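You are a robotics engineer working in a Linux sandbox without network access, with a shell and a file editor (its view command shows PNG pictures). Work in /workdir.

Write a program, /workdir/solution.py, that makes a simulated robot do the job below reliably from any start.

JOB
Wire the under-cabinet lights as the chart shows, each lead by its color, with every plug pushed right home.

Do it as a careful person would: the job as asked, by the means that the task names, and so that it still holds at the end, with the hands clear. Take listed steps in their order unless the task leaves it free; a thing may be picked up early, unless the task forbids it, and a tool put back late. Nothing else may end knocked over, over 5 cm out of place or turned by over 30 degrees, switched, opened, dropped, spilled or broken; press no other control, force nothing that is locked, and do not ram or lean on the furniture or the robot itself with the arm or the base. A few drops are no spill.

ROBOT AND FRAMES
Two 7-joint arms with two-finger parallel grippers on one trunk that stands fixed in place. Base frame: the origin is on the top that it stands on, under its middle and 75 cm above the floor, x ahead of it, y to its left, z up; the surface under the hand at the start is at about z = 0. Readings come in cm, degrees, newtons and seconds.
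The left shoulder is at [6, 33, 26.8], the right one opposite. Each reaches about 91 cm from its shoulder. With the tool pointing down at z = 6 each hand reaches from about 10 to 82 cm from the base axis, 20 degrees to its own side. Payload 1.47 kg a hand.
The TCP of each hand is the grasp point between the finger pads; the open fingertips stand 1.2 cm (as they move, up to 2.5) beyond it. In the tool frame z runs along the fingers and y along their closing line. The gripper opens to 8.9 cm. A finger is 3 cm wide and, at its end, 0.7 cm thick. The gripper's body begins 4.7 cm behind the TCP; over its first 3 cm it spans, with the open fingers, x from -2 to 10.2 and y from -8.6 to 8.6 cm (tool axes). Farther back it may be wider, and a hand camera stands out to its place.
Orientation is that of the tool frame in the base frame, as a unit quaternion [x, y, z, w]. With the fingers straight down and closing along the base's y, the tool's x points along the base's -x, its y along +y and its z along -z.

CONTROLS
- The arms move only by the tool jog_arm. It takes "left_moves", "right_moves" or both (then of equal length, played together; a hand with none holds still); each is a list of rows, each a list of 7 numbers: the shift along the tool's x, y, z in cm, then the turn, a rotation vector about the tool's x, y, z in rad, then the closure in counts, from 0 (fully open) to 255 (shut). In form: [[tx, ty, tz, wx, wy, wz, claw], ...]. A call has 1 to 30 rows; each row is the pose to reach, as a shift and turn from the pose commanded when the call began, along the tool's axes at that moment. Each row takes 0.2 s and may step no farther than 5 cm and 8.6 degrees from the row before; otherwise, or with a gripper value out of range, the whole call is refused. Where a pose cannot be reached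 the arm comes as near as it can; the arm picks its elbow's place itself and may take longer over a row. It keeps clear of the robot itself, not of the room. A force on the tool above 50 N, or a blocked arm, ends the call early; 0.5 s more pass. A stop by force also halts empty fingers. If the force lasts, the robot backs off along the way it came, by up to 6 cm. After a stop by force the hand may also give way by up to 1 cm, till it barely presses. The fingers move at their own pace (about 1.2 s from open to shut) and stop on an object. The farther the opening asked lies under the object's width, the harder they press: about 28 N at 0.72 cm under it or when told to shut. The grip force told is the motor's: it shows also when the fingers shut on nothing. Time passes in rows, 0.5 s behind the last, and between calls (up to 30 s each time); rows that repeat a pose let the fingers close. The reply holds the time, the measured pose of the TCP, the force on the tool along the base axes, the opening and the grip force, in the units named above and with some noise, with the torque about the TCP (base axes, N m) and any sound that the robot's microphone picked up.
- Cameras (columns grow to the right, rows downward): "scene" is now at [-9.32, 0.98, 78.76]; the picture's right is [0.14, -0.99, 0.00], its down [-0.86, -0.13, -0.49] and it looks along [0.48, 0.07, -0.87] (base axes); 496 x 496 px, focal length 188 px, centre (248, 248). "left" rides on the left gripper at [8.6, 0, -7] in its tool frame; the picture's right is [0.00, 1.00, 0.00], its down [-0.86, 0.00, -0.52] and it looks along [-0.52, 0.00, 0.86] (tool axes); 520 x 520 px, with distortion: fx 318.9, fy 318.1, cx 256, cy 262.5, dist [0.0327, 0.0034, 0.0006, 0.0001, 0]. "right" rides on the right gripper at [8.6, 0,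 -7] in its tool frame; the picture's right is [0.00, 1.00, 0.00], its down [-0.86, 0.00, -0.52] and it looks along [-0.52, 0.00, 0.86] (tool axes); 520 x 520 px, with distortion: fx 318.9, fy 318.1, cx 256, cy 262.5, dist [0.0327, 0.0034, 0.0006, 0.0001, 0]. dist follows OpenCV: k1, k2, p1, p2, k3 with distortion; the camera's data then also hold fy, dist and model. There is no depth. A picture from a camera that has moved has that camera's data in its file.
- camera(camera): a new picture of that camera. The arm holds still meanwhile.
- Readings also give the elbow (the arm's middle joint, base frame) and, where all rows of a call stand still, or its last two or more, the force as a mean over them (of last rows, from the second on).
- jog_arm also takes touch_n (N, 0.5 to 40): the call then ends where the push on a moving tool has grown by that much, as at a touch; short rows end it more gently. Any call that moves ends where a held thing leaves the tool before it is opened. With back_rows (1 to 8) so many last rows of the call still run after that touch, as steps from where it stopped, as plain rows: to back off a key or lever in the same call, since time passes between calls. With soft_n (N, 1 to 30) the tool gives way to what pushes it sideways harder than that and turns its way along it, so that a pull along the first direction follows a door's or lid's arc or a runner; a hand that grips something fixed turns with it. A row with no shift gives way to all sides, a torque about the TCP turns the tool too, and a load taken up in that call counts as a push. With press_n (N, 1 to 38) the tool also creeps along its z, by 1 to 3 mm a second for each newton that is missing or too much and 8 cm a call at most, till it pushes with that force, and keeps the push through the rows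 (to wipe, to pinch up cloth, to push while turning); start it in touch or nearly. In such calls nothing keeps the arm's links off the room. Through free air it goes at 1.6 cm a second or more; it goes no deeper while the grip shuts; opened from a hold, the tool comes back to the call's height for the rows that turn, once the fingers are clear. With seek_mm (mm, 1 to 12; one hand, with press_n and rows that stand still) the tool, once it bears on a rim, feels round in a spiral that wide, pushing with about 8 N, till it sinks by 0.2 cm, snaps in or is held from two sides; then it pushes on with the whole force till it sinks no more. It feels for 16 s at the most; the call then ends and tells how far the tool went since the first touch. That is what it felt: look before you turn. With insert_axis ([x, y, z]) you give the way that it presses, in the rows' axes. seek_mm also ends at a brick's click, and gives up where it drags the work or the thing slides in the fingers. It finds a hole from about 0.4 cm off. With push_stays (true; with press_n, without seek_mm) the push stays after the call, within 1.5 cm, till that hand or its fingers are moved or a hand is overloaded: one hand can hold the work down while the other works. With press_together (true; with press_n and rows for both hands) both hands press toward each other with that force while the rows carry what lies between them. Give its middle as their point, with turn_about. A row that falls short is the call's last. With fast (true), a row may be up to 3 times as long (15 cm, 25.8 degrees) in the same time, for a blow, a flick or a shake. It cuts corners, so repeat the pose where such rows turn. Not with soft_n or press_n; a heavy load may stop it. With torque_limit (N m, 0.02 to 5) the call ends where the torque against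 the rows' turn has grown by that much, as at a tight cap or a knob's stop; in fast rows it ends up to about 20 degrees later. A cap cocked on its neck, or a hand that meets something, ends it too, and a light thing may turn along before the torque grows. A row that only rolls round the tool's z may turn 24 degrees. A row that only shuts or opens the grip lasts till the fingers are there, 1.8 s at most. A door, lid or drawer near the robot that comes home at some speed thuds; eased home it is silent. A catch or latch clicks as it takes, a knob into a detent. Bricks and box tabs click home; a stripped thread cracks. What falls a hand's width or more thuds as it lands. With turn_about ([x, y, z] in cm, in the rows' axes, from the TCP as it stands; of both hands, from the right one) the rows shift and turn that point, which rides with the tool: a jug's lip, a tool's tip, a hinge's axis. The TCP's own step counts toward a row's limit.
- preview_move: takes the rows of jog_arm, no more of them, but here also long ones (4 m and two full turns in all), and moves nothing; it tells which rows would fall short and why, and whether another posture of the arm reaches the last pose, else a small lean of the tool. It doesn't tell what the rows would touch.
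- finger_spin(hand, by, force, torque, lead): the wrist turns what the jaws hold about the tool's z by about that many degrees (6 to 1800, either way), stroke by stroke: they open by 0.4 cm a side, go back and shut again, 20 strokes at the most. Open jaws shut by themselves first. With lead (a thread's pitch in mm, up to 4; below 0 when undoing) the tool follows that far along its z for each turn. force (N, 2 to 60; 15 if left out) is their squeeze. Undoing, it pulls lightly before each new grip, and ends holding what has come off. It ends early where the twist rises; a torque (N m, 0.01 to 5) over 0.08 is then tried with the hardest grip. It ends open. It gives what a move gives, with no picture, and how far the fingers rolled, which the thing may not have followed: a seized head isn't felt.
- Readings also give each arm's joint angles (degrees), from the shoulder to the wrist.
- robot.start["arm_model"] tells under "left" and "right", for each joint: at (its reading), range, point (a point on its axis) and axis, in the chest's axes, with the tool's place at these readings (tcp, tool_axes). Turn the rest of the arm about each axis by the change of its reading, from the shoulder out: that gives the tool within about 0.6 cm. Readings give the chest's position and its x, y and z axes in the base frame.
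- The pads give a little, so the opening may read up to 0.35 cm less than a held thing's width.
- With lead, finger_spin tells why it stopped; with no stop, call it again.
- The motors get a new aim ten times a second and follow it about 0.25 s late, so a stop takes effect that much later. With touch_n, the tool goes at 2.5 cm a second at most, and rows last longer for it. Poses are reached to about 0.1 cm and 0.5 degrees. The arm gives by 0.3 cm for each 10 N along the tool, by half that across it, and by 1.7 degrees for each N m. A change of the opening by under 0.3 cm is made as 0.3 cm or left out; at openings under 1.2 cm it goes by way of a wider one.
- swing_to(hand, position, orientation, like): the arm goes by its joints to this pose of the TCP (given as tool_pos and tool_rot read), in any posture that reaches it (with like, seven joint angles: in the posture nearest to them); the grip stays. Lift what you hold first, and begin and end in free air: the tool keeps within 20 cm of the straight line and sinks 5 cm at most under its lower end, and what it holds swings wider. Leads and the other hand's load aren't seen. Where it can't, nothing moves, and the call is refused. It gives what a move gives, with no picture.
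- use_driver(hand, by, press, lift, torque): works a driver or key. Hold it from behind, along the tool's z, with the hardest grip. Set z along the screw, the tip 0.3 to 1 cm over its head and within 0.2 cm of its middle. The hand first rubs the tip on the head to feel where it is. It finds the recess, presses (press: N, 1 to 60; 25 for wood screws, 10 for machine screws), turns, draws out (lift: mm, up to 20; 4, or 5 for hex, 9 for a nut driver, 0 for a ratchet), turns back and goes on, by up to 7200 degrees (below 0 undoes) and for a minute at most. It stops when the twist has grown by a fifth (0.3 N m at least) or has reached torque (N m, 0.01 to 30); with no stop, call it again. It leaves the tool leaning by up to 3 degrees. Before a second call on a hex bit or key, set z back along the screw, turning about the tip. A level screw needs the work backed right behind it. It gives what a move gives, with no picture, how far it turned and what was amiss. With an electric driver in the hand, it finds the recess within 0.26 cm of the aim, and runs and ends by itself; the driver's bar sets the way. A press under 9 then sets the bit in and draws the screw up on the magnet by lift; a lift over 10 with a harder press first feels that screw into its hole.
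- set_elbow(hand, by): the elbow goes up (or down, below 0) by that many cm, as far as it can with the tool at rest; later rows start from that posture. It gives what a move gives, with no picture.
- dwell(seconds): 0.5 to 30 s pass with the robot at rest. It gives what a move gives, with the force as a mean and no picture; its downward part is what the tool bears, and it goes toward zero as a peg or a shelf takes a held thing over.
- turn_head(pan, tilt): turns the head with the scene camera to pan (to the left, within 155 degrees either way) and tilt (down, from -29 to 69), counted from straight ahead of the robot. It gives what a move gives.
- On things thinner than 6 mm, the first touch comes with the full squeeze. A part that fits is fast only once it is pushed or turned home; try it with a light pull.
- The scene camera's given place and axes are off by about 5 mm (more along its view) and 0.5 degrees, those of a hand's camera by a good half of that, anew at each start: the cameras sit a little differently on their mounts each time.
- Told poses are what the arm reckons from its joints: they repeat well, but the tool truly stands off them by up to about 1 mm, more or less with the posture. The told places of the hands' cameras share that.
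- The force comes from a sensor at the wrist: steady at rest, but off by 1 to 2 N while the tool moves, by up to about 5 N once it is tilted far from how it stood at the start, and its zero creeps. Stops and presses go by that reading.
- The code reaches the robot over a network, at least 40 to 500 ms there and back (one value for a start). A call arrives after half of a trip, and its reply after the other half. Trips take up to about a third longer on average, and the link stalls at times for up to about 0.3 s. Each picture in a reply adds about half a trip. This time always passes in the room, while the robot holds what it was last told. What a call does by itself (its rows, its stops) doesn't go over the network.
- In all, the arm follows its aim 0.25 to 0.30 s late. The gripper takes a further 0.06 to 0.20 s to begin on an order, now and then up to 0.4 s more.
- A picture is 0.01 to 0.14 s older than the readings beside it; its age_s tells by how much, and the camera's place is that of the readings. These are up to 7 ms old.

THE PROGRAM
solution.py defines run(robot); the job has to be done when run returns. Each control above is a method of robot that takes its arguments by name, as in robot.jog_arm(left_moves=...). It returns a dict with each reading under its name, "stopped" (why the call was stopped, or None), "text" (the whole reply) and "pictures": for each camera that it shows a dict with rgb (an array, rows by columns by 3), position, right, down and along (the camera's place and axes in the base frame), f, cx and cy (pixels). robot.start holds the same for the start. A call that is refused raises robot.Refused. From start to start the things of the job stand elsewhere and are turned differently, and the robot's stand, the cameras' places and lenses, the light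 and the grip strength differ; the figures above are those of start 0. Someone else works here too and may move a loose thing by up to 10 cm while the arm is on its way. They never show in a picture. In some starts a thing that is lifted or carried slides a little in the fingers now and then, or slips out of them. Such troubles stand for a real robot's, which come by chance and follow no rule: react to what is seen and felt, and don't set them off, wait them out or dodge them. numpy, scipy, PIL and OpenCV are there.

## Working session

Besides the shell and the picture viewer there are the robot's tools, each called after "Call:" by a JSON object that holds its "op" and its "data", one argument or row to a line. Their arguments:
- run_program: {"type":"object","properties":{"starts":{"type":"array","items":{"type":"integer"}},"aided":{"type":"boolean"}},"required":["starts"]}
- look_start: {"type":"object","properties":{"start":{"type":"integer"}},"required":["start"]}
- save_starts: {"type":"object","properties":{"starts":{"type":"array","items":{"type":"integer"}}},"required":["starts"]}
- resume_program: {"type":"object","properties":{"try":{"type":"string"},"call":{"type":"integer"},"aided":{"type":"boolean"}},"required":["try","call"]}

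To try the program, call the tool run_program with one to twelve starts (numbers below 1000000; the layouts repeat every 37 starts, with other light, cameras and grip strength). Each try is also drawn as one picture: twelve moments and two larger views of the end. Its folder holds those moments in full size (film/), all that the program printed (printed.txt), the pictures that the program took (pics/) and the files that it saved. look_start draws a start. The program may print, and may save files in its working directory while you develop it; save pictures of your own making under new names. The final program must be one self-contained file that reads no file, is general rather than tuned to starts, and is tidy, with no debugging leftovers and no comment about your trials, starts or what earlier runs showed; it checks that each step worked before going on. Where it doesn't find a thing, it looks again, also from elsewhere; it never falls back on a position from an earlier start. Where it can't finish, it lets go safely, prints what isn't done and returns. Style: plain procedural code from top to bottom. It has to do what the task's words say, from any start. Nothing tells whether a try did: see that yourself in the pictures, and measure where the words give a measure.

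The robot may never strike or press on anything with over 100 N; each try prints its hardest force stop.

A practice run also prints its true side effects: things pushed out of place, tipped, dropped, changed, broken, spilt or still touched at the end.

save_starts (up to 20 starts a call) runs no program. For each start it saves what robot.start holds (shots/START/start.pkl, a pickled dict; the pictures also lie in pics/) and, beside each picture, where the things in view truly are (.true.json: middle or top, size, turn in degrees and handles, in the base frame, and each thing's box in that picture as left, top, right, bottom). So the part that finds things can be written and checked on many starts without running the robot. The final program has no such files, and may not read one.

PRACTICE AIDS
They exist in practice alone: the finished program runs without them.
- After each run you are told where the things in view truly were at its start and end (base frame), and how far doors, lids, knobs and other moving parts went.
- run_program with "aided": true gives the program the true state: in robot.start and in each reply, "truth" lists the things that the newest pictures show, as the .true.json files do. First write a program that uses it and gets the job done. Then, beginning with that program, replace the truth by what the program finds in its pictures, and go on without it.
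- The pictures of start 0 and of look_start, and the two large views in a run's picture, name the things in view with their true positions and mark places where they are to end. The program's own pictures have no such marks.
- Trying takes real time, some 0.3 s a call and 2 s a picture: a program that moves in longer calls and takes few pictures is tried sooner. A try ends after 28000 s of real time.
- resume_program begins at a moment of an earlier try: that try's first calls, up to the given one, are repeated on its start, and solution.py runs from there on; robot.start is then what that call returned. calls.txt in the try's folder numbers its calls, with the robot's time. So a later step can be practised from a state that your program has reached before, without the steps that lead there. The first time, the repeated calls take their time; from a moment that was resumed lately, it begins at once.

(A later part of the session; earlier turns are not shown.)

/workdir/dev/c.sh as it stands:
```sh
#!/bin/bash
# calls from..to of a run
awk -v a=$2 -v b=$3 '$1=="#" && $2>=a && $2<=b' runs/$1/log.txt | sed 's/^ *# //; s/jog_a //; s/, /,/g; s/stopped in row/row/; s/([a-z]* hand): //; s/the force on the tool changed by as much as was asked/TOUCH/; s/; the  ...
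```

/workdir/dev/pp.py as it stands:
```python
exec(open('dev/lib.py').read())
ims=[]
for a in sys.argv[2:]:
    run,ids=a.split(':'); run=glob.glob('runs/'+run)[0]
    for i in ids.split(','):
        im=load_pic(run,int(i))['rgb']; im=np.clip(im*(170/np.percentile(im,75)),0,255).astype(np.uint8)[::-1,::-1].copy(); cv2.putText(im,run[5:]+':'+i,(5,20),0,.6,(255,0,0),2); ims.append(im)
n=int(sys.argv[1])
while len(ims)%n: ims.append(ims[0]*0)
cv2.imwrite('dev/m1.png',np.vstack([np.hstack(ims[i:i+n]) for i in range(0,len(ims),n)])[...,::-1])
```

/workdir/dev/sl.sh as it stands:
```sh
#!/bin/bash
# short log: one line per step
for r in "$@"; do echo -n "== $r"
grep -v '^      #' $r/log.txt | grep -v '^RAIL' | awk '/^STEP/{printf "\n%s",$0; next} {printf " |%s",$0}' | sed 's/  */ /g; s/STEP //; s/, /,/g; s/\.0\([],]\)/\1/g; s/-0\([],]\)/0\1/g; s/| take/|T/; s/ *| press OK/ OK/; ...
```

Call:
{"op": "run_program", "data": {
  "starts": [3,8,9,13,16,25,31,20],
  "aided": true
}}

```text
start 3: the program ran to its end; ended at 934 s after 350 calls; force stops 0; side effects: none; picture: runs/014_start3/film.png
truly, at the start (base frame, cm): black lead middle [19.9, 7.1, 0.2]; black plug middle [18.6, 28.1, 0.6], turned 4.0 degrees; black plug middle [21.2, -14.0, 0.6], turned -176.0 degrees; yellow lead middle [22.3, -10.7, 0.2]; yellow plug middle [22.9, 10.4, 0.6], turned -1.0 degrees; yellow plug middle [21.8, -31.7, 0.6], turned 179.0 degrees; red lead middle [29.1, -3.8, 0.2]; red plug middle [30.8, 17.2, 0.6], turned -5.0 degrees; red plug middle [27.3, -24.8, 0.6], turned 175.0 degrees; green lead middle [31.5, -10.9, 0.2]; green plug middle [31.8, 10.1, 0.6], turned -3.0 degrees; green plug middle [32.1, -32.0, 0.6], turned -177.0 degrees; blue lead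 middle [37.9, 0.1, 0.2]; blue plug middle [40.8, 20.9, 0.6], turned -8.0 degrees; blue plug middle [35.3, -20.8, 0.6], turned 172.0 degrees; purple lead middle [39.0, -8.2, 0.2]
truly, at the end (base frame, cm): black lead middle [30.3, 14.2, 2.0]; black plug middle [41.2, 8.5, 4.2], turned -90.0 degrees; yellow lead middle [30.8, 20.6, 1.8]; yellow plug middle [41.2, 12.3, 4.2], turned -91.0 degrees; red lead middle [30.6, -2.6, 2.1]; red plug middle [41.2, -9.4, 4.2], turned -90.0 degrees; red plug middle [41.2, 4.7, 4.2], turned -90.0 degrees; green lead middle [30.4, -7.3, 1.8]; green plug middle [41.1, -2.5, 4.1], turned 95.0 degrees; green plug middle [41.2, -13.1, 4.2], turned -99.0 degrees; blue lead middle [30.9, -24.9, 2.1]; blue plug middle [41.2, -16.9, 4.2], turned -92.0 degrees; blue plug middle [41.2, -27.6, 4.2], turned -90.0 degrees; purple lead middle [30.7, -28.7, 1.8]; purple plug middle [41.2, -20.6, 4.2], turned -90.0 degrees; purple plug middle [41.2, -35.8, 4.2], turned -90.0 degrees
All twelve plugs are home as the chart shows.
steps 15 none 0 failed 0

start 8: the program ran to its end; ended at 1175 s after 463 calls; force stops 0; side effects: none; picture: runs/014_start8/film.png
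truly, at the start (base frame, cm): black lead middle [17.5, -12.9, 0.2]; black plug middle [18.9, 8.1, 0.6], turned -4.0 degrees; black plug middle [16.1, -33.9, 0.6], turned 176.0 degrees; yellow lead middle [24.7, -27.4, 0.2]; yellow plug middle [24.5, -6.3, 0.6], turned 0.0 degrees; yellow plug middle [24.9, -48.5, 0.6], turned -180.0 degrees; red lead middle [35.1, -3.2, 0.3]; red plug middle [30.4, 17.4, 0.6], turned 13.0 degrees; red plug middle [40.4, -23.6, 0.6], turned -170.0 degrees; green lead middle [35.7, -32.0, 0.2]; green plug middle [30.0, -11.6, 0.6], turned 15.0 degrees; green plug middle [41.1, -52.3, 0.6], turned -166.0 degrees; blue lead middle [36.2, -8.0, 0.3]; blue plug middle [40.2, 12.6, 0.6], turned -9.0 degrees; blue plug middle [33.5, -28.8, 0.6], turned 174.0 degrees; purple lead middle [36.9, -24.9, 0.3]
truly, at the end (base frame, cm): black lead middle [30.6, 4.5, 1.7]; black plug middle [41.2, 9.4, 4.2], turned -88.0 degrees; black plug middle [41.2, -1.5, 4.2], turned -91.0 degrees; yellow lead middle [30.8, 10.3, 1.7]; yellow plug middle [41.2, 18.5, 4.2], turned -89.0 degrees; yellow plug middle [41.2, 2.3, 4.2], turned -90.0 degrees; red lead middle [30.6, -11.6, 1.9]; red plug middle [41.2, -19.4, 4.2], turned -90.0 degrees; green lead middle [30.7, -17.0, 1.6]; green plug middle [41.2, -23.1, 4.2], turned -90.0 degrees; blue lead middle [30.7, -32.8, 2.1]; blue plug middle [41.2, -37.5, 4.2], turned 90.0 degrees; blue plug middle [41.2, -26.9, 4.2], turned 90.0 degrees; purple lead middle [31.3, -39.1, 2.2]; purple plug middle [41.2, -45.8, 4.2], turned -91.0 degrees; purple plug middle [41.2, -30.6, 4.2], turned -90.0 degrees
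All twelve plugs are home as the chart shows.
steps 21 none 0 failed 0

start 9: the program ran to its end; ended at 1570 s after 626 calls; force stops 0; side effects: none; picture: runs/014_start9/film.png
truly, at the start (base frame, cm): black lead middle [16.5, 20.8, 0.2]; black plug middle [16.5, -0.3, 0.6], turned 180.0 degrees; yellow lead middle [23.0, 2.8, 0.2]; red lead middle [26.0, 15.5, 0.2]; red plug middle [26.1, 36.6, 0.6], turned 0.0 degrees; green lead middle [29.6, 15.5, 0.2]; green plug middle [30.0, 36.6, 0.6], turned -1.0 degrees; blue lead middle [39.9, 24.0, 0.2]; blue plug middle [38.7, 45.1, 0.6], turned 3.0 degrees; blue plug middle [41.4, 3.0, 0.6], turned -175.0 degrees; purple lead middle [40.9, 1.1, 0.2]; purple plug middle [41.2, 22.1, 0.6], turned -1.0 degrees; purple plug middle [40.7, -20.0, 0.6], turned 179.0 degrees; wiring chart middle [62.5, 15.4, 13.3], turned -89.0 degrees
truly, at the end (base frame, cm): black lead middle [30.5, 34.3, 1.8]; yellow lead middle [30.7, 40.5, 2.7]; red lead middle [31.2, 18.4, 2.2]; red plug middle [41.2, 10.6, 4.2], turned -89.0 degrees; green lead middle [30.7, 12.4, 1.7]; green plug middle [41.2, 17.5, 4.2], turned 89.0 degrees; green plug middle [41.2, 6.9, 4.1], turned 111.0 degrees; blue lead middle [30.9, -5.2, 2.0]; blue plug middle [41.2, -7.5, 4.2], turned -90.0 degrees; blue plug middle [41.2, 3.1, 4.2], turned -93.0 degrees; purple lead middle [30.8, -7.5, 3.0]; purple plug middle [41.0, -0.6, 4.2], turned -90.0 degrees; purple plug middle [41.1, -15.8, 4.2], turned -91.0 degrees; wiring chart middle [62.5, 15.4, 13.3], turned -89.0 degrees
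All twelve plugs are home as the chart shows.
steps 35 none 6 failed 2

start 13: the program ran to its end; ended at 1300 s after 525 calls; force stops 0; side effects: none; picture: runs/014_start13/film.png
truly, at the start (base frame, cm): black lead middle [17.1, -17.1, 0.2]; black plug middle [15.1, 3.8, 0.6], turned 6.0 degrees; yellow lead middle [35.6, -29.9, 0.4]; yellow plug middle [41.4, -9.8, 0.7], turned -21.0 degrees; red lead middle [27.8, -10.8, 0.2]; red plug middle [28.8, 10.3, 0.6], turned -3.0 degrees; green lead middle [31.7, -19.1, 0.2]; green plug middle [31.0, 1.9, 0.6], turned 2.0 degrees; blue lead middle [40.3, -13.4, 0.3]; blue plug middle [40.8, 7.6, 0.6], turned 0.0 degrees; blue plug middle [40.4, -34.4, 0.6], turned 178.0 degrees; purple lead middle [39.2, -24.1, 0.3]; purple plug middle [39.7, -3.1, 0.6], turned -1.0 degrees; purple plug middle [38.5, -45.1, 0.6], turned 178.0 degrees; wiring chart middle [62.2, -18.6, 13.3], turned -92.0 degrees
truly, at the end (base frame, cm): black lead middle [30.4, 2.7, 2.2]; black plug middle [41.2, 9.5, 4.2], turned 89.0 degrees; black plug middle [41.1, -1.6, 4.2], turned 91.0 degrees; yellow lead middle [30.9, 10.0, 1.7]; yellow plug middle [41.2, 18.5, 4.2], turned -90.0 degrees; yellow plug middle [41.2, 2.3, 4.2], turned -89.0 degrees; red lead middle [32.2, -8.3, 2.0]; red plug middle [41.1, -19.3, 4.2], turned -92.0 degrees; green lead middle [30.4, -17.0, 2.1]; green plug middle [41.2, -23.1, 4.2], turned 91.0 degrees; blue lead middle [30.6, -31.0, 1.7]; blue plug middle [41.2, -37.5, 4.2], turned -89.0 degrees; blue plug middle [41.2, -27.0, 4.2], turned -89.0 degrees; purple lead middle [31.0, -38.9, 1.8]; purple plug middle [41.2, -30.6, 4.2], turned -90.0 degrees; purple plug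 middle [41.2, -45.8, 4.2], turned -90.0 degrees
All twelve plugs are home as the chart shows.
steps 27 none 3 failed 0

start 16: the program ran to its end; ended at 1165 s after 456 calls; force stops 0; side effects: none; picture: runs/014_start16/film.png
truly, at the start (base frame, cm): black lead middle [18.2, 4.8, 0.2]; black plug middle [20.1, 25.7, 0.6], turned -5.0 degrees; yellow lead middle [22.8, -11.0, 0.2]; yellow plug middle [25.0, 9.9, 0.6], turned -6.0 degrees; yellow plug middle [20.6, -32.0, 0.6], turned 174.0 degrees; red lead middle [27.1, 2.3, 0.2]; red plug middle [26.3, 23.4, 0.6], turned 2.0 degrees; green lead middle [41.1, -1.7, 0.2]; green plug middle [41.6, 19.4, 0.6], turned -1.0 degrees; green plug middle [40.6, -22.8, 0.6], turned 179.0 degrees; blue lead middle [39.0, 8.7, 0.3]; blue plug middle [38.4, 29.7, 0.6], turned 1.0 degrees; blue plug middle [41.6, -12.2, 0.7], turned -168.0 degrees; purple lead middle [38.6, -11.0, 0.2]; purple plug middle [39.5, 10.0, 0.6], turned -1.0 degrees; purple plug middle [37.6, -32.1, 0.6], turned 178.0 degrees
truly, at the end (base frame, cm): black lead middle [30.3, 14.4, 1.9]; black plug middle [41.2, 8.5, 4.2], turned -89.0 degrees; yellow lead middle [30.9, 20.6, 1.6]; yellow plug middle [41.2, 12.3, 4.2], turned -91.0 degrees; red lead middle [30.5, -2.5, 2.0]; red plug middle [41.2, -9.4, 4.2], turned -90.0 degrees; red plug middle [41.2, 4.7, 4.2], turned -90.0 degrees; green lead middle [31.4, -6.7, 1.7]; green plug middle [41.2, -2.5, 4.2], turned -90.0 degrees; green plug middle [41.2, -13.1, 4.2], turned -90.0 degrees; blue lead middle [30.3, -21.7, 2.4]; blue plug middle [41.2, -27.5, 4.2], turned 90.0 degrees; blue plug middle [41.2, -16.9, 4.2], turned 91.0 degrees; purple lead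 middle [30.6, -28.2, 1.8]; purple plug middle [41.1, -20.6, 4.2], turned -89.0 degrees; purple plug middle [41.2, -35.8, 4.2], turned -90.0 degrees
All twelve plugs are home as the chart shows.
steps 19 none 0 failed 0

start 25: the program ran to its end; ended at 1169 s after 450 calls; force stops 0; side effects: none; picture: runs/014_start25/film.png
truly, at the start (base frame, cm): black lead middle [22.6, 9.6, 0.4]; black plug middle [25.5, 30.4, 0.6], turned -11.0 degrees; black plug middle [22.6, -11.3, 0.6], turned -174.0 degrees; yellow lead middle [21.8, -3.2, 0.3]; yellow plug middle [24.3, 17.5, 0.6], turned -16.0 degrees; red lead middle [27.8, -3.6, 0.2]; red plug middle [29.5, 17.4, 0.6], turned -5.0 degrees; red plug middle [26.1, -24.6, 0.6], turned 175.0 degrees; green lead middle [37.7, -22.9, 0.4]; green plug middle [30.6, -4.3, 0.6], turned 46.0 degrees; green plug middle [37.5, -43.7, 0.6], turned 177.0 degrees; blue lead middle [34.3, 6.1, 0.2]; blue plug middle [33.6, 27.1, 0.6], turned 2.0 degrees; blue plug middle [34.9, -15.0, 0.6], turned -178.0 degrees; purple lead middle [40.4, -14.8, 0.2]; purple plug middle [40.7, 6.3, 0.6], turned 0.0 degrees
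truly, at the end (base frame, cm): black lead middle [30.5, 14.0, 1.9]; black plug middle [41.2, 8.5, 4.2], turned -89.0 degrees; yellow lead middle [30.8, 20.4, 2.3]; yellow plug middle [41.2, 12.3, 4.2], turned 90.0 degrees; red lead middle [30.7, -2.4, 2.3]; red plug middle [41.2, -9.4, 4.3], turned 89.0 degrees; red plug middle [41.2, 4.7, 4.2], turned 92.0 degrees; green lead middle [30.6, -7.9, 1.6]; green plug middle [41.2, -2.5, 4.2], turned -90.0 degrees; green plug middle [41.2, -13.1, 4.2], turned -90.0 degrees; blue lead middle [30.3, -21.3, 2.0]; blue plug middle [41.2, -16.9, 4.3], turned -89.0 degrees; blue plug middle [41.2, -27.5, 4.2], turned -90.0 degrees; purple lead middle [30.7, -27.9, 1.7]; purple plug middle [41.1, -20.6, 4.2], turned -90.0 degrees; purple plug middle [41.1, -35.8, 4.2], turned -90.0 degrees
All twelve plugs are home as the chart shows.
steps 20 none 0 failed 0

start 31: the program ran to its end; ended at 1032 s after 363 calls; force stops 0; side effects: none; picture: runs/014_start31/film.png
truly, at the start (base frame, cm): black lead middle [18.1, 2.9, 0.3]; black plug middle [19.5, 23.9, 0.6], turned -4.0 degrees; black plug middle [17.1, -18.1, 0.6], turned 178.0 degrees; yellow lead middle [19.7, -3.8, 0.2]; yellow plug middle [25.3, 16.1, 0.6], turned -14.0 degrees; yellow plug middle [11.8, -22.8, 0.6], turned 167.0 degrees; red lead middle [25.6, 5.0, 0.2]; red plug middle [23.3, 26.0, 0.6], turned 6.0 degrees; red plug middle [27.9, -15.9, 0.6], turned -174.0 degrees; green lead middle [34.1, -18.6, 0.2]; green plug middle [24.7, 0.1, 0.6], turned 34.0 degrees; green plug middle [40.0, -38.7, 0.6], turned -167.0 degrees; blue lead middle [30.3, 5.0, 0.3]; blue plug middle [28.2, 25.9, 0.6], turned 7.0 degrees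; blue plug middle [32.6, -16.0, 0.7], turned -171.0 degrees; purple lead middle [34.7, -6.1, 0.2]
truly, at the end (base frame, cm): black lead middle [30.3, 14.4, 2.0]; black plug middle [41.2, 8.5, 4.2], turned -91.0 degrees; yellow lead middle [30.9, 20.6, 1.8]; yellow plug middle [41.2, 12.3, 4.2], turned -90.0 degrees; red lead middle [30.5, -2.9, 2.2]; red plug middle [41.2, -9.4, 4.2], turned -90.0 degrees; red plug middle [41.2, 4.7, 4.2], turned -90.0 degrees; green lead middle [30.5, -6.8, 1.8]; green plug middle [41.2, -13.1, 4.2], turned -90.0 degrees; green plug middle [41.2, -2.5, 4.2], turned -90.0 degrees; blue lead middle [30.5, -22.3, 1.9]; blue plug middle [41.2, -27.5, 4.2], turned -90.0 degrees; blue plug middle [41.2, -16.9, 4.2], turned -90.0 degrees; purple lead middle [30.7, -28.1, 1.9]; purple plug middle [41.2, -35.8, 4.2], turned -90.0 degrees; purple plug middle [41.2, -20.6, 4.2], turned -89.0 degrees
All twelve plugs are home as the chart shows.
steps 16 none 0 failed 0

start 20: the program ran to its end; ended at 2985 s after 1070 calls; force stops 0; side effects: none; picture: runs/014_start20/film.png
truly, at the start (base frame, cm): black lead middle [51.8, 15.0, 0.2]; black plug middle [72.6, 11.5, 0.6], turned -99.0 degrees; black plug middle [31.0, 18.4, 0.6], turned 81.0 degrees; yellow lead middle [43.9, 13.1, 0.2]; yellow plug middle [64.8, 10.1, 0.6], turned -98.0 degrees; yellow plug middle [23.0, 16.0, 0.6], turned 82.0 degrees; red lead middle [63.7, 6.5, 0.2]; red plug middle [84.7, 4.9, 0.6], turned -94.0 degrees; red plug middle [42.7, 8.1, 0.6], turned 86.0 degrees; green lead middle [49.7, 4.0, 0.2]; green plug middle [70.8, 3.1, 0.6], turned -92.0 degrees; green plug middle [28.7, 4.8, 0.6], turned 88.0 degrees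; blue lead middle [60.0, -5.7, 0.2]; blue plug middle [81.0, -5.6, 0.6], turned -90.0 degrees; blue plug middle [38.9, -5.7, 0.6], turned 90.0 degrees; purple lead middle [49.9, -2.1, 0.2]
truly, at the end (base frame, cm): black lead middle [69.9, 4.5, 1.9]; yellow lead middle [75.8, 4.2, 1.9]; red lead middle [50.7, 9.5, 2.6]; red plug middle [38.8, 18.2, 0.6], turned -16.0 degrees; green lead middle [53.2, 11.6, 1.0]; green plug middle [46.8, 30.6, 0.6], turned 4.0 degrees; green plug middle [52.5, -6.1, 4.2], turned 180.0 degrees; blue lead middle [30.4, 3.9, 1.9]; blue plug middle [38.1, -6.1, 4.2], turned 176.0 degrees; blue plug middle [27.5, -6.1, 4.2], turned -142.0 degrees; purple lead middle [27.2, 4.3, 2.0]; purple plug middle [19.2, -6.2, 4.2], turned -180.0 degrees; purple plug middle [34.4, -6.1, 4.3], turned -179.0 degrees; wiring chart middle [58.4, -28.4, 13.3], turned 179.0 degrees
Not done: the red lead is not home in dimmer OUT.
Not done: the green lead is not home in light A.
Not done: the red lead is not home in splitter IN.
Not done: the green lead is not home in splitter 1.
steps 60 none 9 failed 24
```

```bash
cd /workdir; bash dev/sl.sh runs/014_start9 runs/014_start13 runs/014_start8| sed 's/ land / L/; s/landed/@/'
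```

```text
== runs/014_start9
32 p14 blue ends l [39,45] 0 -> [32,45] |T 2.73 4.48 
48 p17 purple ends r [41,-20] 0 -> [32,-24] |T 2.72 4.48 
65 p20 purple side r [32,-23] -94 -> 11 L[23,15] |T 2.66 1.23 OK | @ [2,2] -27
89 p25 purple side r [26,17] 93 -> 9 |T 3.02 1.19 | down [18,-8]
106 p28 purple side r [18,-8] 84 -> 9 |T 2.65 1.23 OK
127 p33 blue side l [35,-3] -90 -> 10 L[34,28] |T 2.56 1.23 | STOP 136 touch | lay_out FAILED | down [30,-22]
144 p36 blue side l [34,18] 84 -> 10 L[34,28] |T 2.59 1.19 OK | @ [-1,-6] -63
168 p41 blue side l [32,21] 39 -> 8 |T 2.98 1.19 | down [32,27]
184 p44 blue side l [32,26] 56 -> 8 |T 2.63 1.23 OK
205 p49 green cord l [30,7] 278 -> [24,-27] |T 2.63 0.21 | MISSING 52
220 p52 green side r [25,2] 88 -> 7 L[30,-27] |T 2.94 1.23 | down [31,7]
236 p55 green side l [31,7] 82 -> 5 L[26,-15] |T 2.66 1.23 OK | @ [0,-1] 28
260 p60 green side l [27,-16] -86 -> 7 |T 2.6 1.23 OK
281 p65 red side r [26,32] 90 -> 6 L[30,-24] |T 2.52 1.23 | STOP 289 (right hand): the held thing left the tool; | lay_out FAILED | down [26,28]
295 p68 red side r [26,32] 90 -> [27,28] |T 2.79 1.23 
311 p71 red side r [28,28] 90 -> 6 L[30,-24] |T 2.63 1.23 | shove 0.49 OK | @ [6,0] 46
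336 p76 red side l [35,-23] -62 -> 4 |T 2.64 1.19 OK
357 p81 yellow cord r [21,-12] 84 -> [16,-8] |T 2.61 0.24 
373 p84 yellow cord r [17,-9] 80 -> [26,-15] |T 2.67 0.28 
389 p87 yellow side l [26,-20] -100 -> 2 L[23,1] |T 2.62 1.23 OK | @ [3,-4] 22
413 p92 yellow cord r [27,3] 82 -> [21,8] |T 2.62 0.24 
429 p95 yellow side l [21,3] -95 -> 0 |T 2.57 1.19 OK
450 p100 black cord l [17,7] 273 -> [33,6] |T 2.68 0.17 
466 p103 black side l [34,-3] 104 -> 1 L[23,8] | closer NONE 
473 p106 black side r [34,-3] 101 -> 1 L[23,8] | closer NONE 
480 p109 black side r [34,-3] 101 -> [22,3] | closer NONE 
487 p112 black side l [34,-3] 101 -> 1 L[23,8] | closer NONE 
494 p115 black side l [34,-3] 105 -> [27,3] | closer NONE 
501 p118 black side r [34,-3] 103 -> 1 L[23,8] | closer NONE 
508 p121 black cord l [33,3] 279 -> [17,5] |T 2.56 0.24 
524 p124 black cord r [17,5] 91 -> [21,15] |T 2.61 0.28 
540 p127 black side l [20,10] -92 -> 1 L[23,8] |T 2.69 1.23 OK | @ [1,-2] 26
564 p132 black side l [24,7] -94 -> 3 |T 2.65 1.19 OK
598 p141 check [1] [0.11,0.21,0.15,0.08,0.11,0.12,0.02,0.02,0.05,-0.04,0.07,0.04] | seated 1 1.23 | shove 0.19
625 p147 check [] [0.11,0.04,0.15,0.02,0.1,0.1,0.1,0.09,0.13,0.03,0.08,0.03]
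== runs/014_start13
32 p14 blue ends l [41,8] 0 -> [32,16] |T 2.7 4.5 
48 p17 blue side r [32,15] 108 -> 10 L[23,-6] |T 2.64 1.24 OK | @ [4,5] -23
72 p22 purple ends r [38,-45] 0 -> [29,-50] | STOP 79 (right hand): the held thing left the tool; |T 2.89 1.21 
88 p25 blue side r [28,-2] 97 -> 8 |T 2.96 1.21 | down [22,-6]
104 p28 blue side r [23,-6] 103 -> 8 |T 2.65 1.24 OK
125 p33 yellow side l [38,-4] 86 -> 0 L[23,-13] |T 2.65 1.24 OK | @ [2,-1] 27
149 p38 yellow side l [25,-13] -93 -> 2 |T 2.65 1.21 OK
170 p43 purple side r [27,-50] -177 -> 11 L[25,-14] |T 2.66 1.24 OK | @ [2,0] -19
194 p48 purple side r [27,-14] 98 -> 9 |T 2.9 1.21 | down [30,-45]
210 p51 purple side r [30,-45] 73 -> 9 |T 2.64 1.24 OK
231 p56 green side r [31,-36] -90 -> 7 L[21,7] | closer NONE 
238 p59 green side r [32,-36] -90 -> [26,-50] | closer NONE 
245 p62 green side r [32,-36] -90 -> 7 L[21,7] | closer NONE 
252 p65 red side r [29,9] 90 -> 6 L[20,10] |T 2.63 1.24 OK | @ [6,5] -31
276 p70 red side r [26,14] 95 -> 4 |T 2.94 1.24 | down [20,11]
292 p73 red side r [20,11] 95 -> 4 |T 2.69 1.24 OK
313 p78 green cord r [33,-16] 89 -> [29,9] |T 2.68 0.12 | STOP 322 touch | HEARD pop 325 | GONE {4}
328 p81 red side r [36,-1] 7 -> 4 |T 2.59 1.24 OK
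349 p86 green side r [31,-20] -84 -> 7 L[21,7] |T 2.64 1.21 OK | @ [0,2] -22
373 p91 green side r [22,8] 101 -> 5 |T 2.67 1.24 OK
394 p96 black cord r [16,-7] 451 -> [30,-16] |T 2.67 0.12 
409 p99 black side r [27,-6] 111 -> 1 L[28,-24] |T 2.93 1.24 | down [22,-7]
425 p102 black side r [23,-7] 115 -> 1 L[28,-24] |T 2.62 1.24 OK | @ [-3,3] 40
449 p107 black side l [25,-20] -71 -> 3 |T 2.92 1.24 | down [19,-17]
465 p110 black side l [19,-17] -74 -> 3 |T 2.73 1.24 OK
499 p119 check [3] [0.1,0.07,0.12,-0.23,0.1,0.08,0.05,0.11,0.08,0.11,0.1,0.08] | seated 3 1.24 | shove 0.48
524 p125 check [3] [0.12,0.15,0.12,-0.11,0.11,0.09,0.05,0.1,0.07,0.12,0.11,0.1]
== runs/014_start8
30 p14 purple side r [35,-45] -90 -> 9 L[26,2] |T 2.6 1.24 OK | @ [0,-1] -54 | MISSING 19
54 p19 blue ends l [40,13] 0 -> [32,21] |T 3.19 2.6 | MISSING 22
70 p22 purple side r [26,0] 60 -> 11 |T 2.58 1.24 OK
91 p27 green side r [30,-11] 113 -> 7 L[25,9] |T 2.97 1.21 | down [25,1] | MISSING 30
107 p30 green side r [38,-38] -76 -> 7 L[25,9] |T 2.64 1.24 OK | @ [-1,2] -15
131 p35 green side r [24,10] 102 -> 5 |T 2.61 1.21 OK
152 p40 blue side r [36,11] 55 -> 10 L[30,-3] |T 2.67 1.24 OK | @ [0,-2] -36
176 p45 blue side r [30,-6] 72 -> 8 |T 2.6 1.24 OK | MISSING 50
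197 p50 red side l [30,14] 103 -> 6 L[26,13] |T 2.64 1.24 OK | @ [6,1] -31
221 p55 red side r [32,14] 83 -> 4 |T 2.63 1.24 OK | MISSING 60
242 p60 yellow side r [25,-7] 90 -> 0 L[30,-16] |T 2.95 1.24 | down [25,-1] | MISSING 63
258 p63 yellow side l [25,-1] 90 -> 0 L[23,-13] |T 2.53 1.24 OK | @ [3,-4] 25 | MISSING 68
282 p68 yellow side l [26,-16] -95 -> 2 |T 2.94 1.24 | down [25,0] | MISSING 71
299 p71 yellow side r [25,0] -69 -> 2 |T 2.63 1.24 OK
321 p76 black side r [19,7] 87 -> 1 L[28,-24] |T 2.64 1.24 OK | @ [-2,5] 45
345 p81 black side l [26,-19] -66 -> 3 |T 3.02 1.21 | down [19,-19]
361 p84 black cord l [19,-14] 269 -> [16,-9] |T 2.62 0.28 
377 p87 black cord r [17,-9] 87 -> [19,-4] |T 2.61 0.28 
393 p90 black side r [19,-9] -95 -> 3 |T 2.62 1.24 OK
427 p99 check [1,3] [0.07,0.21,0.12,-0.22,0.04,0.04,0.03,0.04,0.05,0.05,0.05,0.07] | seated 1 1.24 | shove 0.19 | seated 3 1.24 | shove 0.24
462 p105 check [3] [0.04,0.11,0.07,-0.33,0.03,0.04,0.03,0.04,0.04,0.06,0.05,0.05]
```

```bash
cd /workdir; bash dev/sl.sh runs/014_start20 | sed 's/ land / L/; s/landed/@/' | head -42 | cut -c1-200; grep RAIL runs/014_start20/log.txt
```

```text
== runs/014_start20
28 p13 blue ends l [39,-6] -90 -> [34,10] |T 2.83 1.16 
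44 p16 blue side l [33,9] -128 -> 10 L[52,21] |T 2.57 1.2 OK | @ [1,5] 5
72 p23 purple cord l [35,-1] 356 -> [17,6] |T 2.64 0.24 
89 p26 blue cord r [19,15] 402 -> [20,1] |T 2.67 0.24 
105 p29 blue seated l [28,-5] -90 -> 10 L[53,19] | seated 10 1.2 | HEARD pop 111 OK | @ [-3,-1] -20
128 p33 blue side r [49,18] 25 -> 8 |T 2.63 1.24 OK
149 p38 purple side l [52,-1] -12 -> 11 L[45,19] |T 2.62 1.24 OK | @ [6,-5] -27
173 p43 purple side r [50,14] 18 -> 9 |T 3.0 1.2 | down [46,19]
189 p46 purple side r [46,19] 18 -> 9 |T 2.62 1.24 OK
210 p51 green side l [29,5] -178 -> 7 L[63,23] |T 2.57 1.24 OK | @ [0,0] -43
234 p56 green side l [62,23] 11 -> 5 |T 2.59 1.24 OK | GONE {5}
255 p61 green side r [55,-5] -95 -> 5 | closer NONE 
262 p64 green side l [55,-5] -94 -> [49,3] | closer NONE 
269 p67 green side l [55,-5] -95 -> 5 | closer NONE 
276 p70 green cord l [55,-1] 275 -> [44,7] | closer NONE 
283 p73 green side r [55,-5] -94 -> 5 | closer NONE 
290 p76 green cord l [55,1] 277 -> [45,9] | closer NONE 
297 p79 green side l [55,-5] -94 -> 5 | closer NONE 
304 p82 green seated l [42,-5] -90 -> 7 L[63,23] | seated 7 1.24 | HEARD pop 310 | STOP 312 touch | lay_out FAILED | down [47,3] | MISSING 84
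320 p84 green side l [47,1] -90 -> 7 L[63,23] |T 2.65 1.2 | STOP 329 touch | lay_out FAILED | down [52,3]
337 p87 green side l [53,3] -79 -> 7 L[63,23] |T 3.0 1.2 | STOP 346 touch | lay_out FAILED | down [47,3] | HEARD pop 347
354 p90 green side r [47,2] -48 -> 5 L[30,22] |T 2.65 1.2 |H [-0.3,0] 0 true [-0.2,-0.1] 3 OK | GONE {5} | MISSING 95
378 p95 red side l [44,8] 177 -> 4 L[36,21] |T 2.61 1.24 OK | GONE {4} | MISSING 100
403 p100 black side l [29,16] 171 -> 1 L[41,7] |T 2.54 1.24 OK | @ [1,1] 35 | MISSING 105
427 p105 black side l [43,8] -166 -> 3 |T 2.61 1.2 OK | MISSING 110
448 p110 yellow side r [24,12] -169 -> 0 L[49,5] |T 2.57 1.24 OK | @ [1,2] 34 | MISSING 115
474 p115 yellow side l [51,7] -164 -> 2 |T 2.95 2.4 FAILED | MISSING 118
485 p118 yellow side l [52,6] -168 -> [56,12] |T 2.93 1.24 | MISSING 121
501 p121 yellow side l [56,12] -170 -> 2 |T 2.57 1.24 OK | MISSING 126
522 p126 red side r [31,20] 153 -> 4 L[32,17] |T 2.65 1.2 | STOP 531 touch | lay_out FAILED | down [35,18] | MISSING 129
539 p129 red side l [35,18] 174 -> 4 L[32,17] |T 2.65 1.24 | STOP 548 touch | lay_out FAILED | down [29,20] | MISSING 132
556 p132 red side r [30,20] 163 -> [34,19] |T 2.64 1.24 | MISSING 135
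574 p135 red side l [33,19] 175 -> [27,19] |T 2.62 1.2 | MISSING 138
590 p138 red side r [28,18] 164 -> 4 L[33,18] |T 2.62 1.24 | STOP 600 touch | lay_out FAILED | down [33,19] | MISSING 141
609 p141 green side r [55,-5] -98 -> [46,3] | closer NONE | MISSING 144
616 p144 red side l [32,19] 172 -> 4 L[33,18] |T 2.6 1.2 | STOP 625 touch | lay_out FAILED | down [36,17] | MISSING 147
633 p147 red side r [36,17] -177 -> 4 L[32,17] |T 2.59 1.24 | HEARD pop 643 | lay_out FAILED | down [40,16] | MISSING 150
654 p150 red side l [40,16] -161 -> 4 L[33,18] |T 2.67 1.24 OK | GONE {4} | MISSING 155
679 p155 red side l [35,15] -165 -> 4 L[33,18] |T 2.67 1.2 | STOP 688 touch | lay_out FAILED | down [38,18] | MISSING 158
696 p158 red side r [38,22] 170 -> 4 L[32,17] |T 2.72 1.2 | STOP 706 touch | lay_out FAILED | down [34,18] | MISSING 161
716 p161 red side r [33,19] -157 -> 4 L[32,17] |T 2.66 1.24 | STOP 726 touch | lay_out FAILED | down [36,16] | MISSING 164
RAIL [51.11, -7.45, 0.0] -90.09 {'left': [0.075, 0.275, -0.47, -0.004, -0.001, 0.002, 0.0, -0.011, -0.007], 'right': [-0.187, 0.045, -0.236, 0.002, 0.001, -0.002, 0.001, 0.008, -0.0]} {'left': 20, 'right': 24}
```

```bash
cd /workdir; python3 dev/pp.py 4 014_start20:60,61 014_start9:102,103,104 014_start13:56,57 014_start8:98
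```

```text
(no output)
```

View /workdir/dev/m1.png

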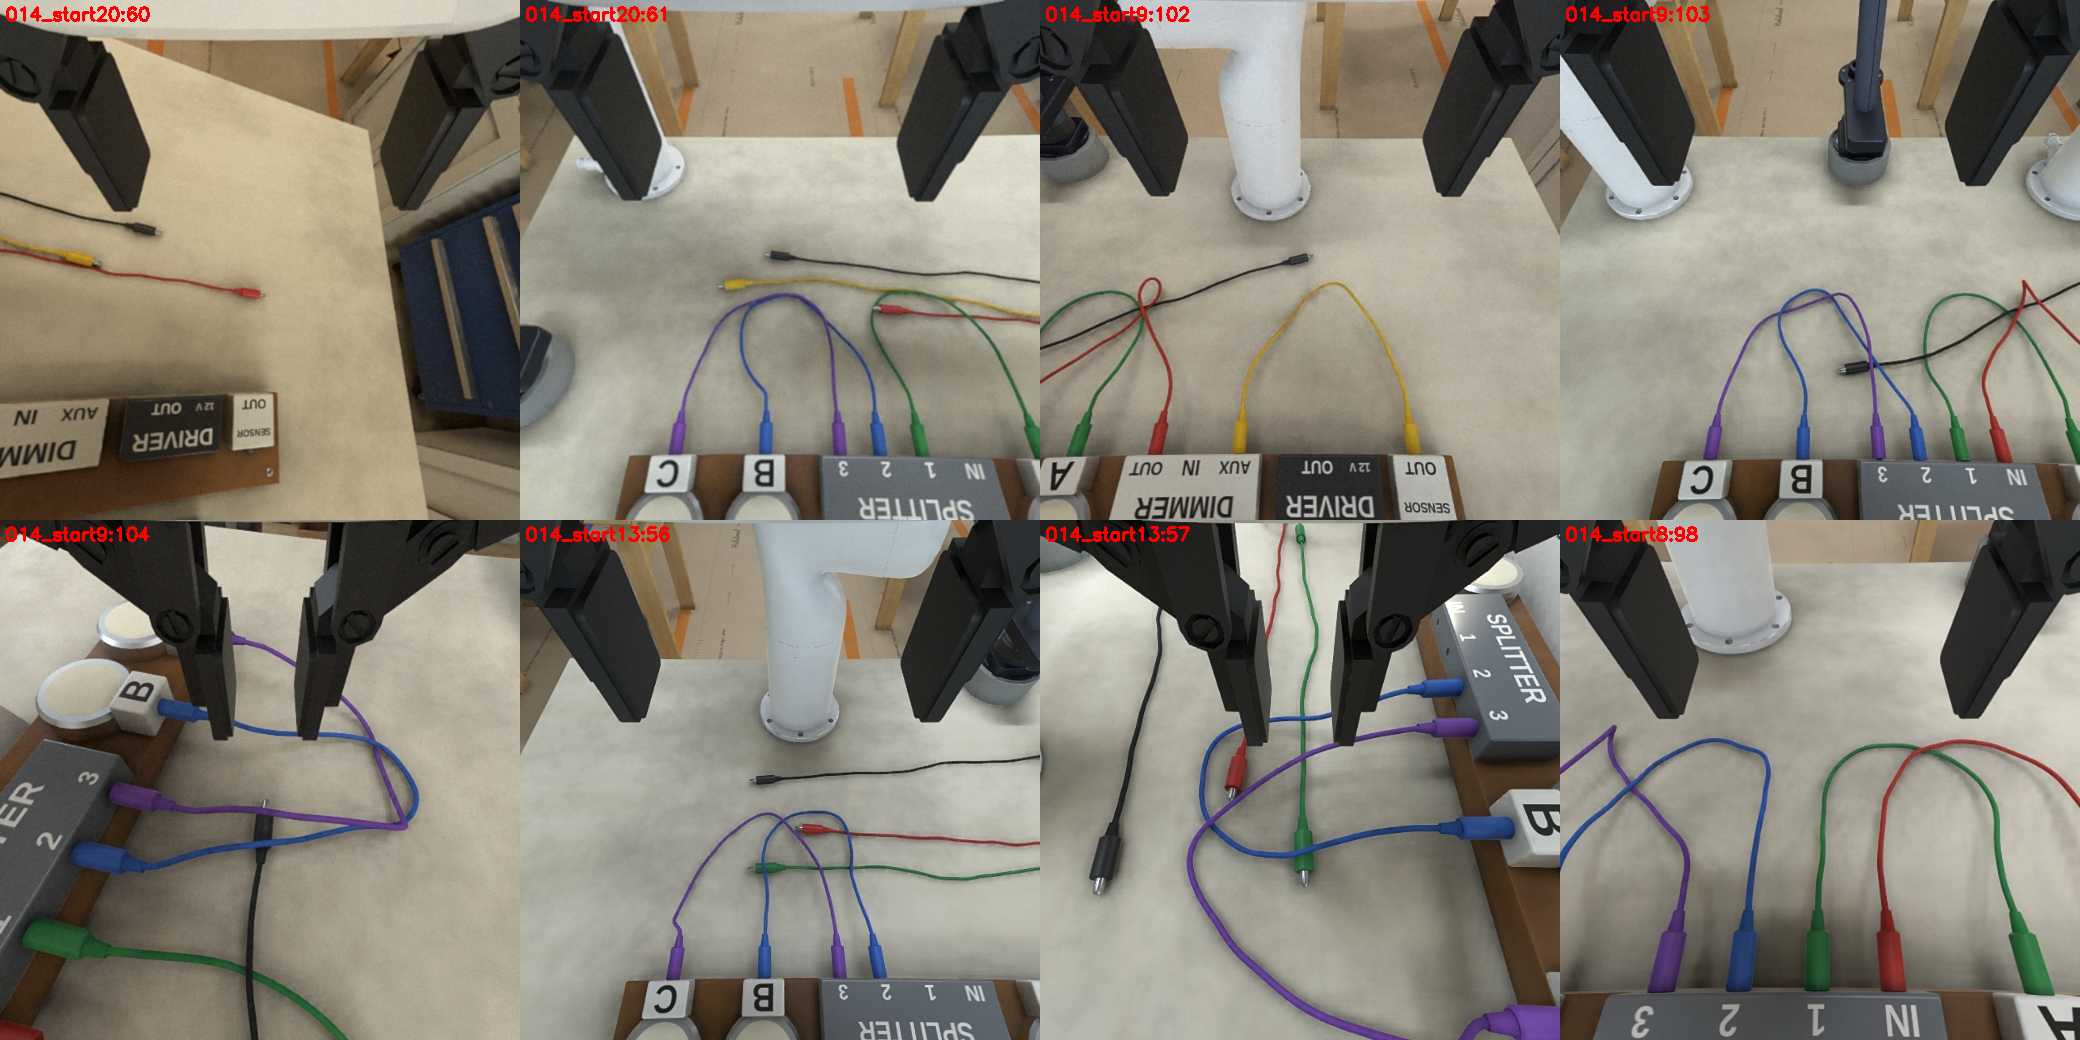

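```bash
cd /workdir; grep -h check runs/014_start{3,8,9,13,16,25,31}/log.txt | cut -d' ' -f5- | sed 's/, / /g'; grep -h "^  seated\|^  shove" runs/014_start{3,16,25,31}/log.txt | tr '\n' ' '; echo; dev/c.sh 014_start9 286 293; dev/c.sh 014_start9 134 142;  dev/c.sh 014_start13 319 326
```

```text
[] [0.06 0.15 0.08 0.1 0.09 0.04 0.07 0.07 0.08 0.08 0.04 0.04]
[1 3] [0.07 0.21 0.12 -0.22 0.04 0.04 0.03 0.04 0.05 0.05 0.05 0.07]
[3] [0.04 0.11 0.07 -0.33 0.03 0.04 0.03 0.04 0.04 0.06 0.05 0.05]
[1] [0.11 0.21 0.15 0.08 0.11 0.12 0.02 0.02 0.05 -0.04 0.07 0.04]
[] [0.11 0.04 0.15 0.02 0.1 0.1 0.1 0.09 0.13 0.03 0.08 0.03]
[3] [0.1 0.07 0.12 -0.23 0.1 0.08 0.05 0.11 0.08 0.11 0.1 0.08]
[3] [0.12 0.15 0.12 -0.11 0.11 0.09 0.05 0.1 0.07 0.12 0.11 0.1]
[0 2 4 5] [0.14 -0.06 0.16 0.08 0.15 0.15 -0.0 -0.02 -0.0 -0.0 -0.06 -0.06]
[0 2 3 4 5] [0.12 -0.09 0.18 0.14 0.13 0.13 -0.02 -0.02 -0.02 -0.02 -0.1 -0.12]
[2] [0.13 -0.11 0.17 0.07 0.11 0.12 0.01 -0.01 0.0 0.01 -0.06 -0.06]
[1] [0.07 0.2 0.08 0.09 0.08 0.09 0.07 0.07 0.07 0.06 0.06 0.06]
[] [0.04 0.06 0.09 0.1 0.1 0.09 0.08 0.07 0.08 0.08 0.05 0.06]
[] [0.15 0.09 0.2 0.16 0.16 0.19 0.1 0.1 0.11 0.12 0.07 0.05]
  seated 0 1.2    shove 0.09   seated 2 1.2    shove 0.08   seated 4 1.2    shove 0.07   seated 5 1.24    shove 0.08   seated 3 1.2    shove 0.08   seated 11 1.24    seated 7 1.2    seated 1 1.24    shove 0.07 
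286 733.6 r [25.86,32.51,4.53] F [0.3,0.2,0.6] w 2.34 {'touch_n': 6}  
287 735.7 r [25.91,32.62,2.56] F [0.0,0.1,0.5] w 2.34 {'touch_n': 3.5}  
288 737.4 r [25.9,32.63,2.55] F [0.0,0.1,0.2] w 1.23   
289 739.5 r [25.84,32.62,6.4] F [-0.1,0.2,0.4] w 0.0 {'touch_n': 6} row 2 the held thing left the tool 
290 741.2 r [25.82,32.63,6.42] F [0.0,0.2,0.3] w 2.42   
291 742.3 r [25.87,32.54,12.94] F [0.0,0.2,-0.4] w 2.42   
292 743.9 r [25.79,32.51,24.59] F [-0.4,0.2,0.2] w 2.42   ['right hand out of reach,approached as far as the arm can: row 4 (row 4: the arm is stretched; short by 1.5 cm and 0.0 degrees)']
293 747.5 l [33.4,38.09,32.01] F [-0.2,0.7,0.3] w 8.89   
293 747.5 r [33.4,-5.93,32.04] F [0.3,0.2,0.4] w 8.89   
134 317.8 l [35.44,-3.41,2.58] F [0.1,0.0,-0.1] w 1.23   
135 321.5 l [35.36,-3.41,10.04] F [0.0,0.2,-0.5] w 1.23 {'touch_n': 6}  
136 327.4 l [34.52,-3.44,22.14] F [0.3,0.3,-0.3] w 1.23 {'touch_n': 6} row 4 TOUCH 
137 336.5 l [30.39,-21.9,12.75] F [0.5,0.1,-0.2] w 1.23 {'touch_n': 8}  
138 341.3 l [30.36,-21.94,2.76] F [0.3,0.2,0.1] w 1.23 {'touch_n': 4}  
139 343.0 l [30.38,-21.92,2.74] F [0.1,0.0,-0.2] w 2.42   
140 344.3 l [30.31,-21.84,12.96] F [0.2,0.1,-0.4] w 2.42   
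141 345.9 l [30.37,-21.92,26.11] F [0.2,0.3,0.0] w 2.42   
142 350.2 l [33.48,38.1,32.05] F [0.4,0.1,-0.3] w 8.89   
142 350.2 r [33.4,-5.87,32.0] F [0.1,0.1,-0.1] w 8.89   
319 811.5 r [32.68,-15.55,2.7] F [0.1,0.2,0.2] w 2.39 {'touch_n': 3.5}  
320 813.1 r [32.68,-15.55,2.7] F [0.0,0.3,0.2] w 0.12   
321 814.6 r [32.72,-15.61,4.65] F [0.1,0.4,-0.3] w 0.09 {'touch_n': 10}  
322 822.6 r [30.64,1.45,4.66] F [2.1,-2.2,0.3] w 0.09 {'touch_n': 8} row 6 TOUCH 
323 824.3 r [30.51,1.45,4.65] F [0.2,0.1,0.0] w 2.39   
324 825.6 r [30.57,1.19,12.77] F [2.8,-3.2,-3.2] w 2.45   
325 827.0 r [30.49,1.35,26.28] F [0.1,0.4,-0.1] w 2.39   ['heard: pop']
326 831.7 l [33.38,8.24,32.1] F [-0.2,0.1,0.3] w 8.87   
326 831.7 r [33.61,-35.75,32.13] F [0.0,0.5,-0.3] w 8.87   
```

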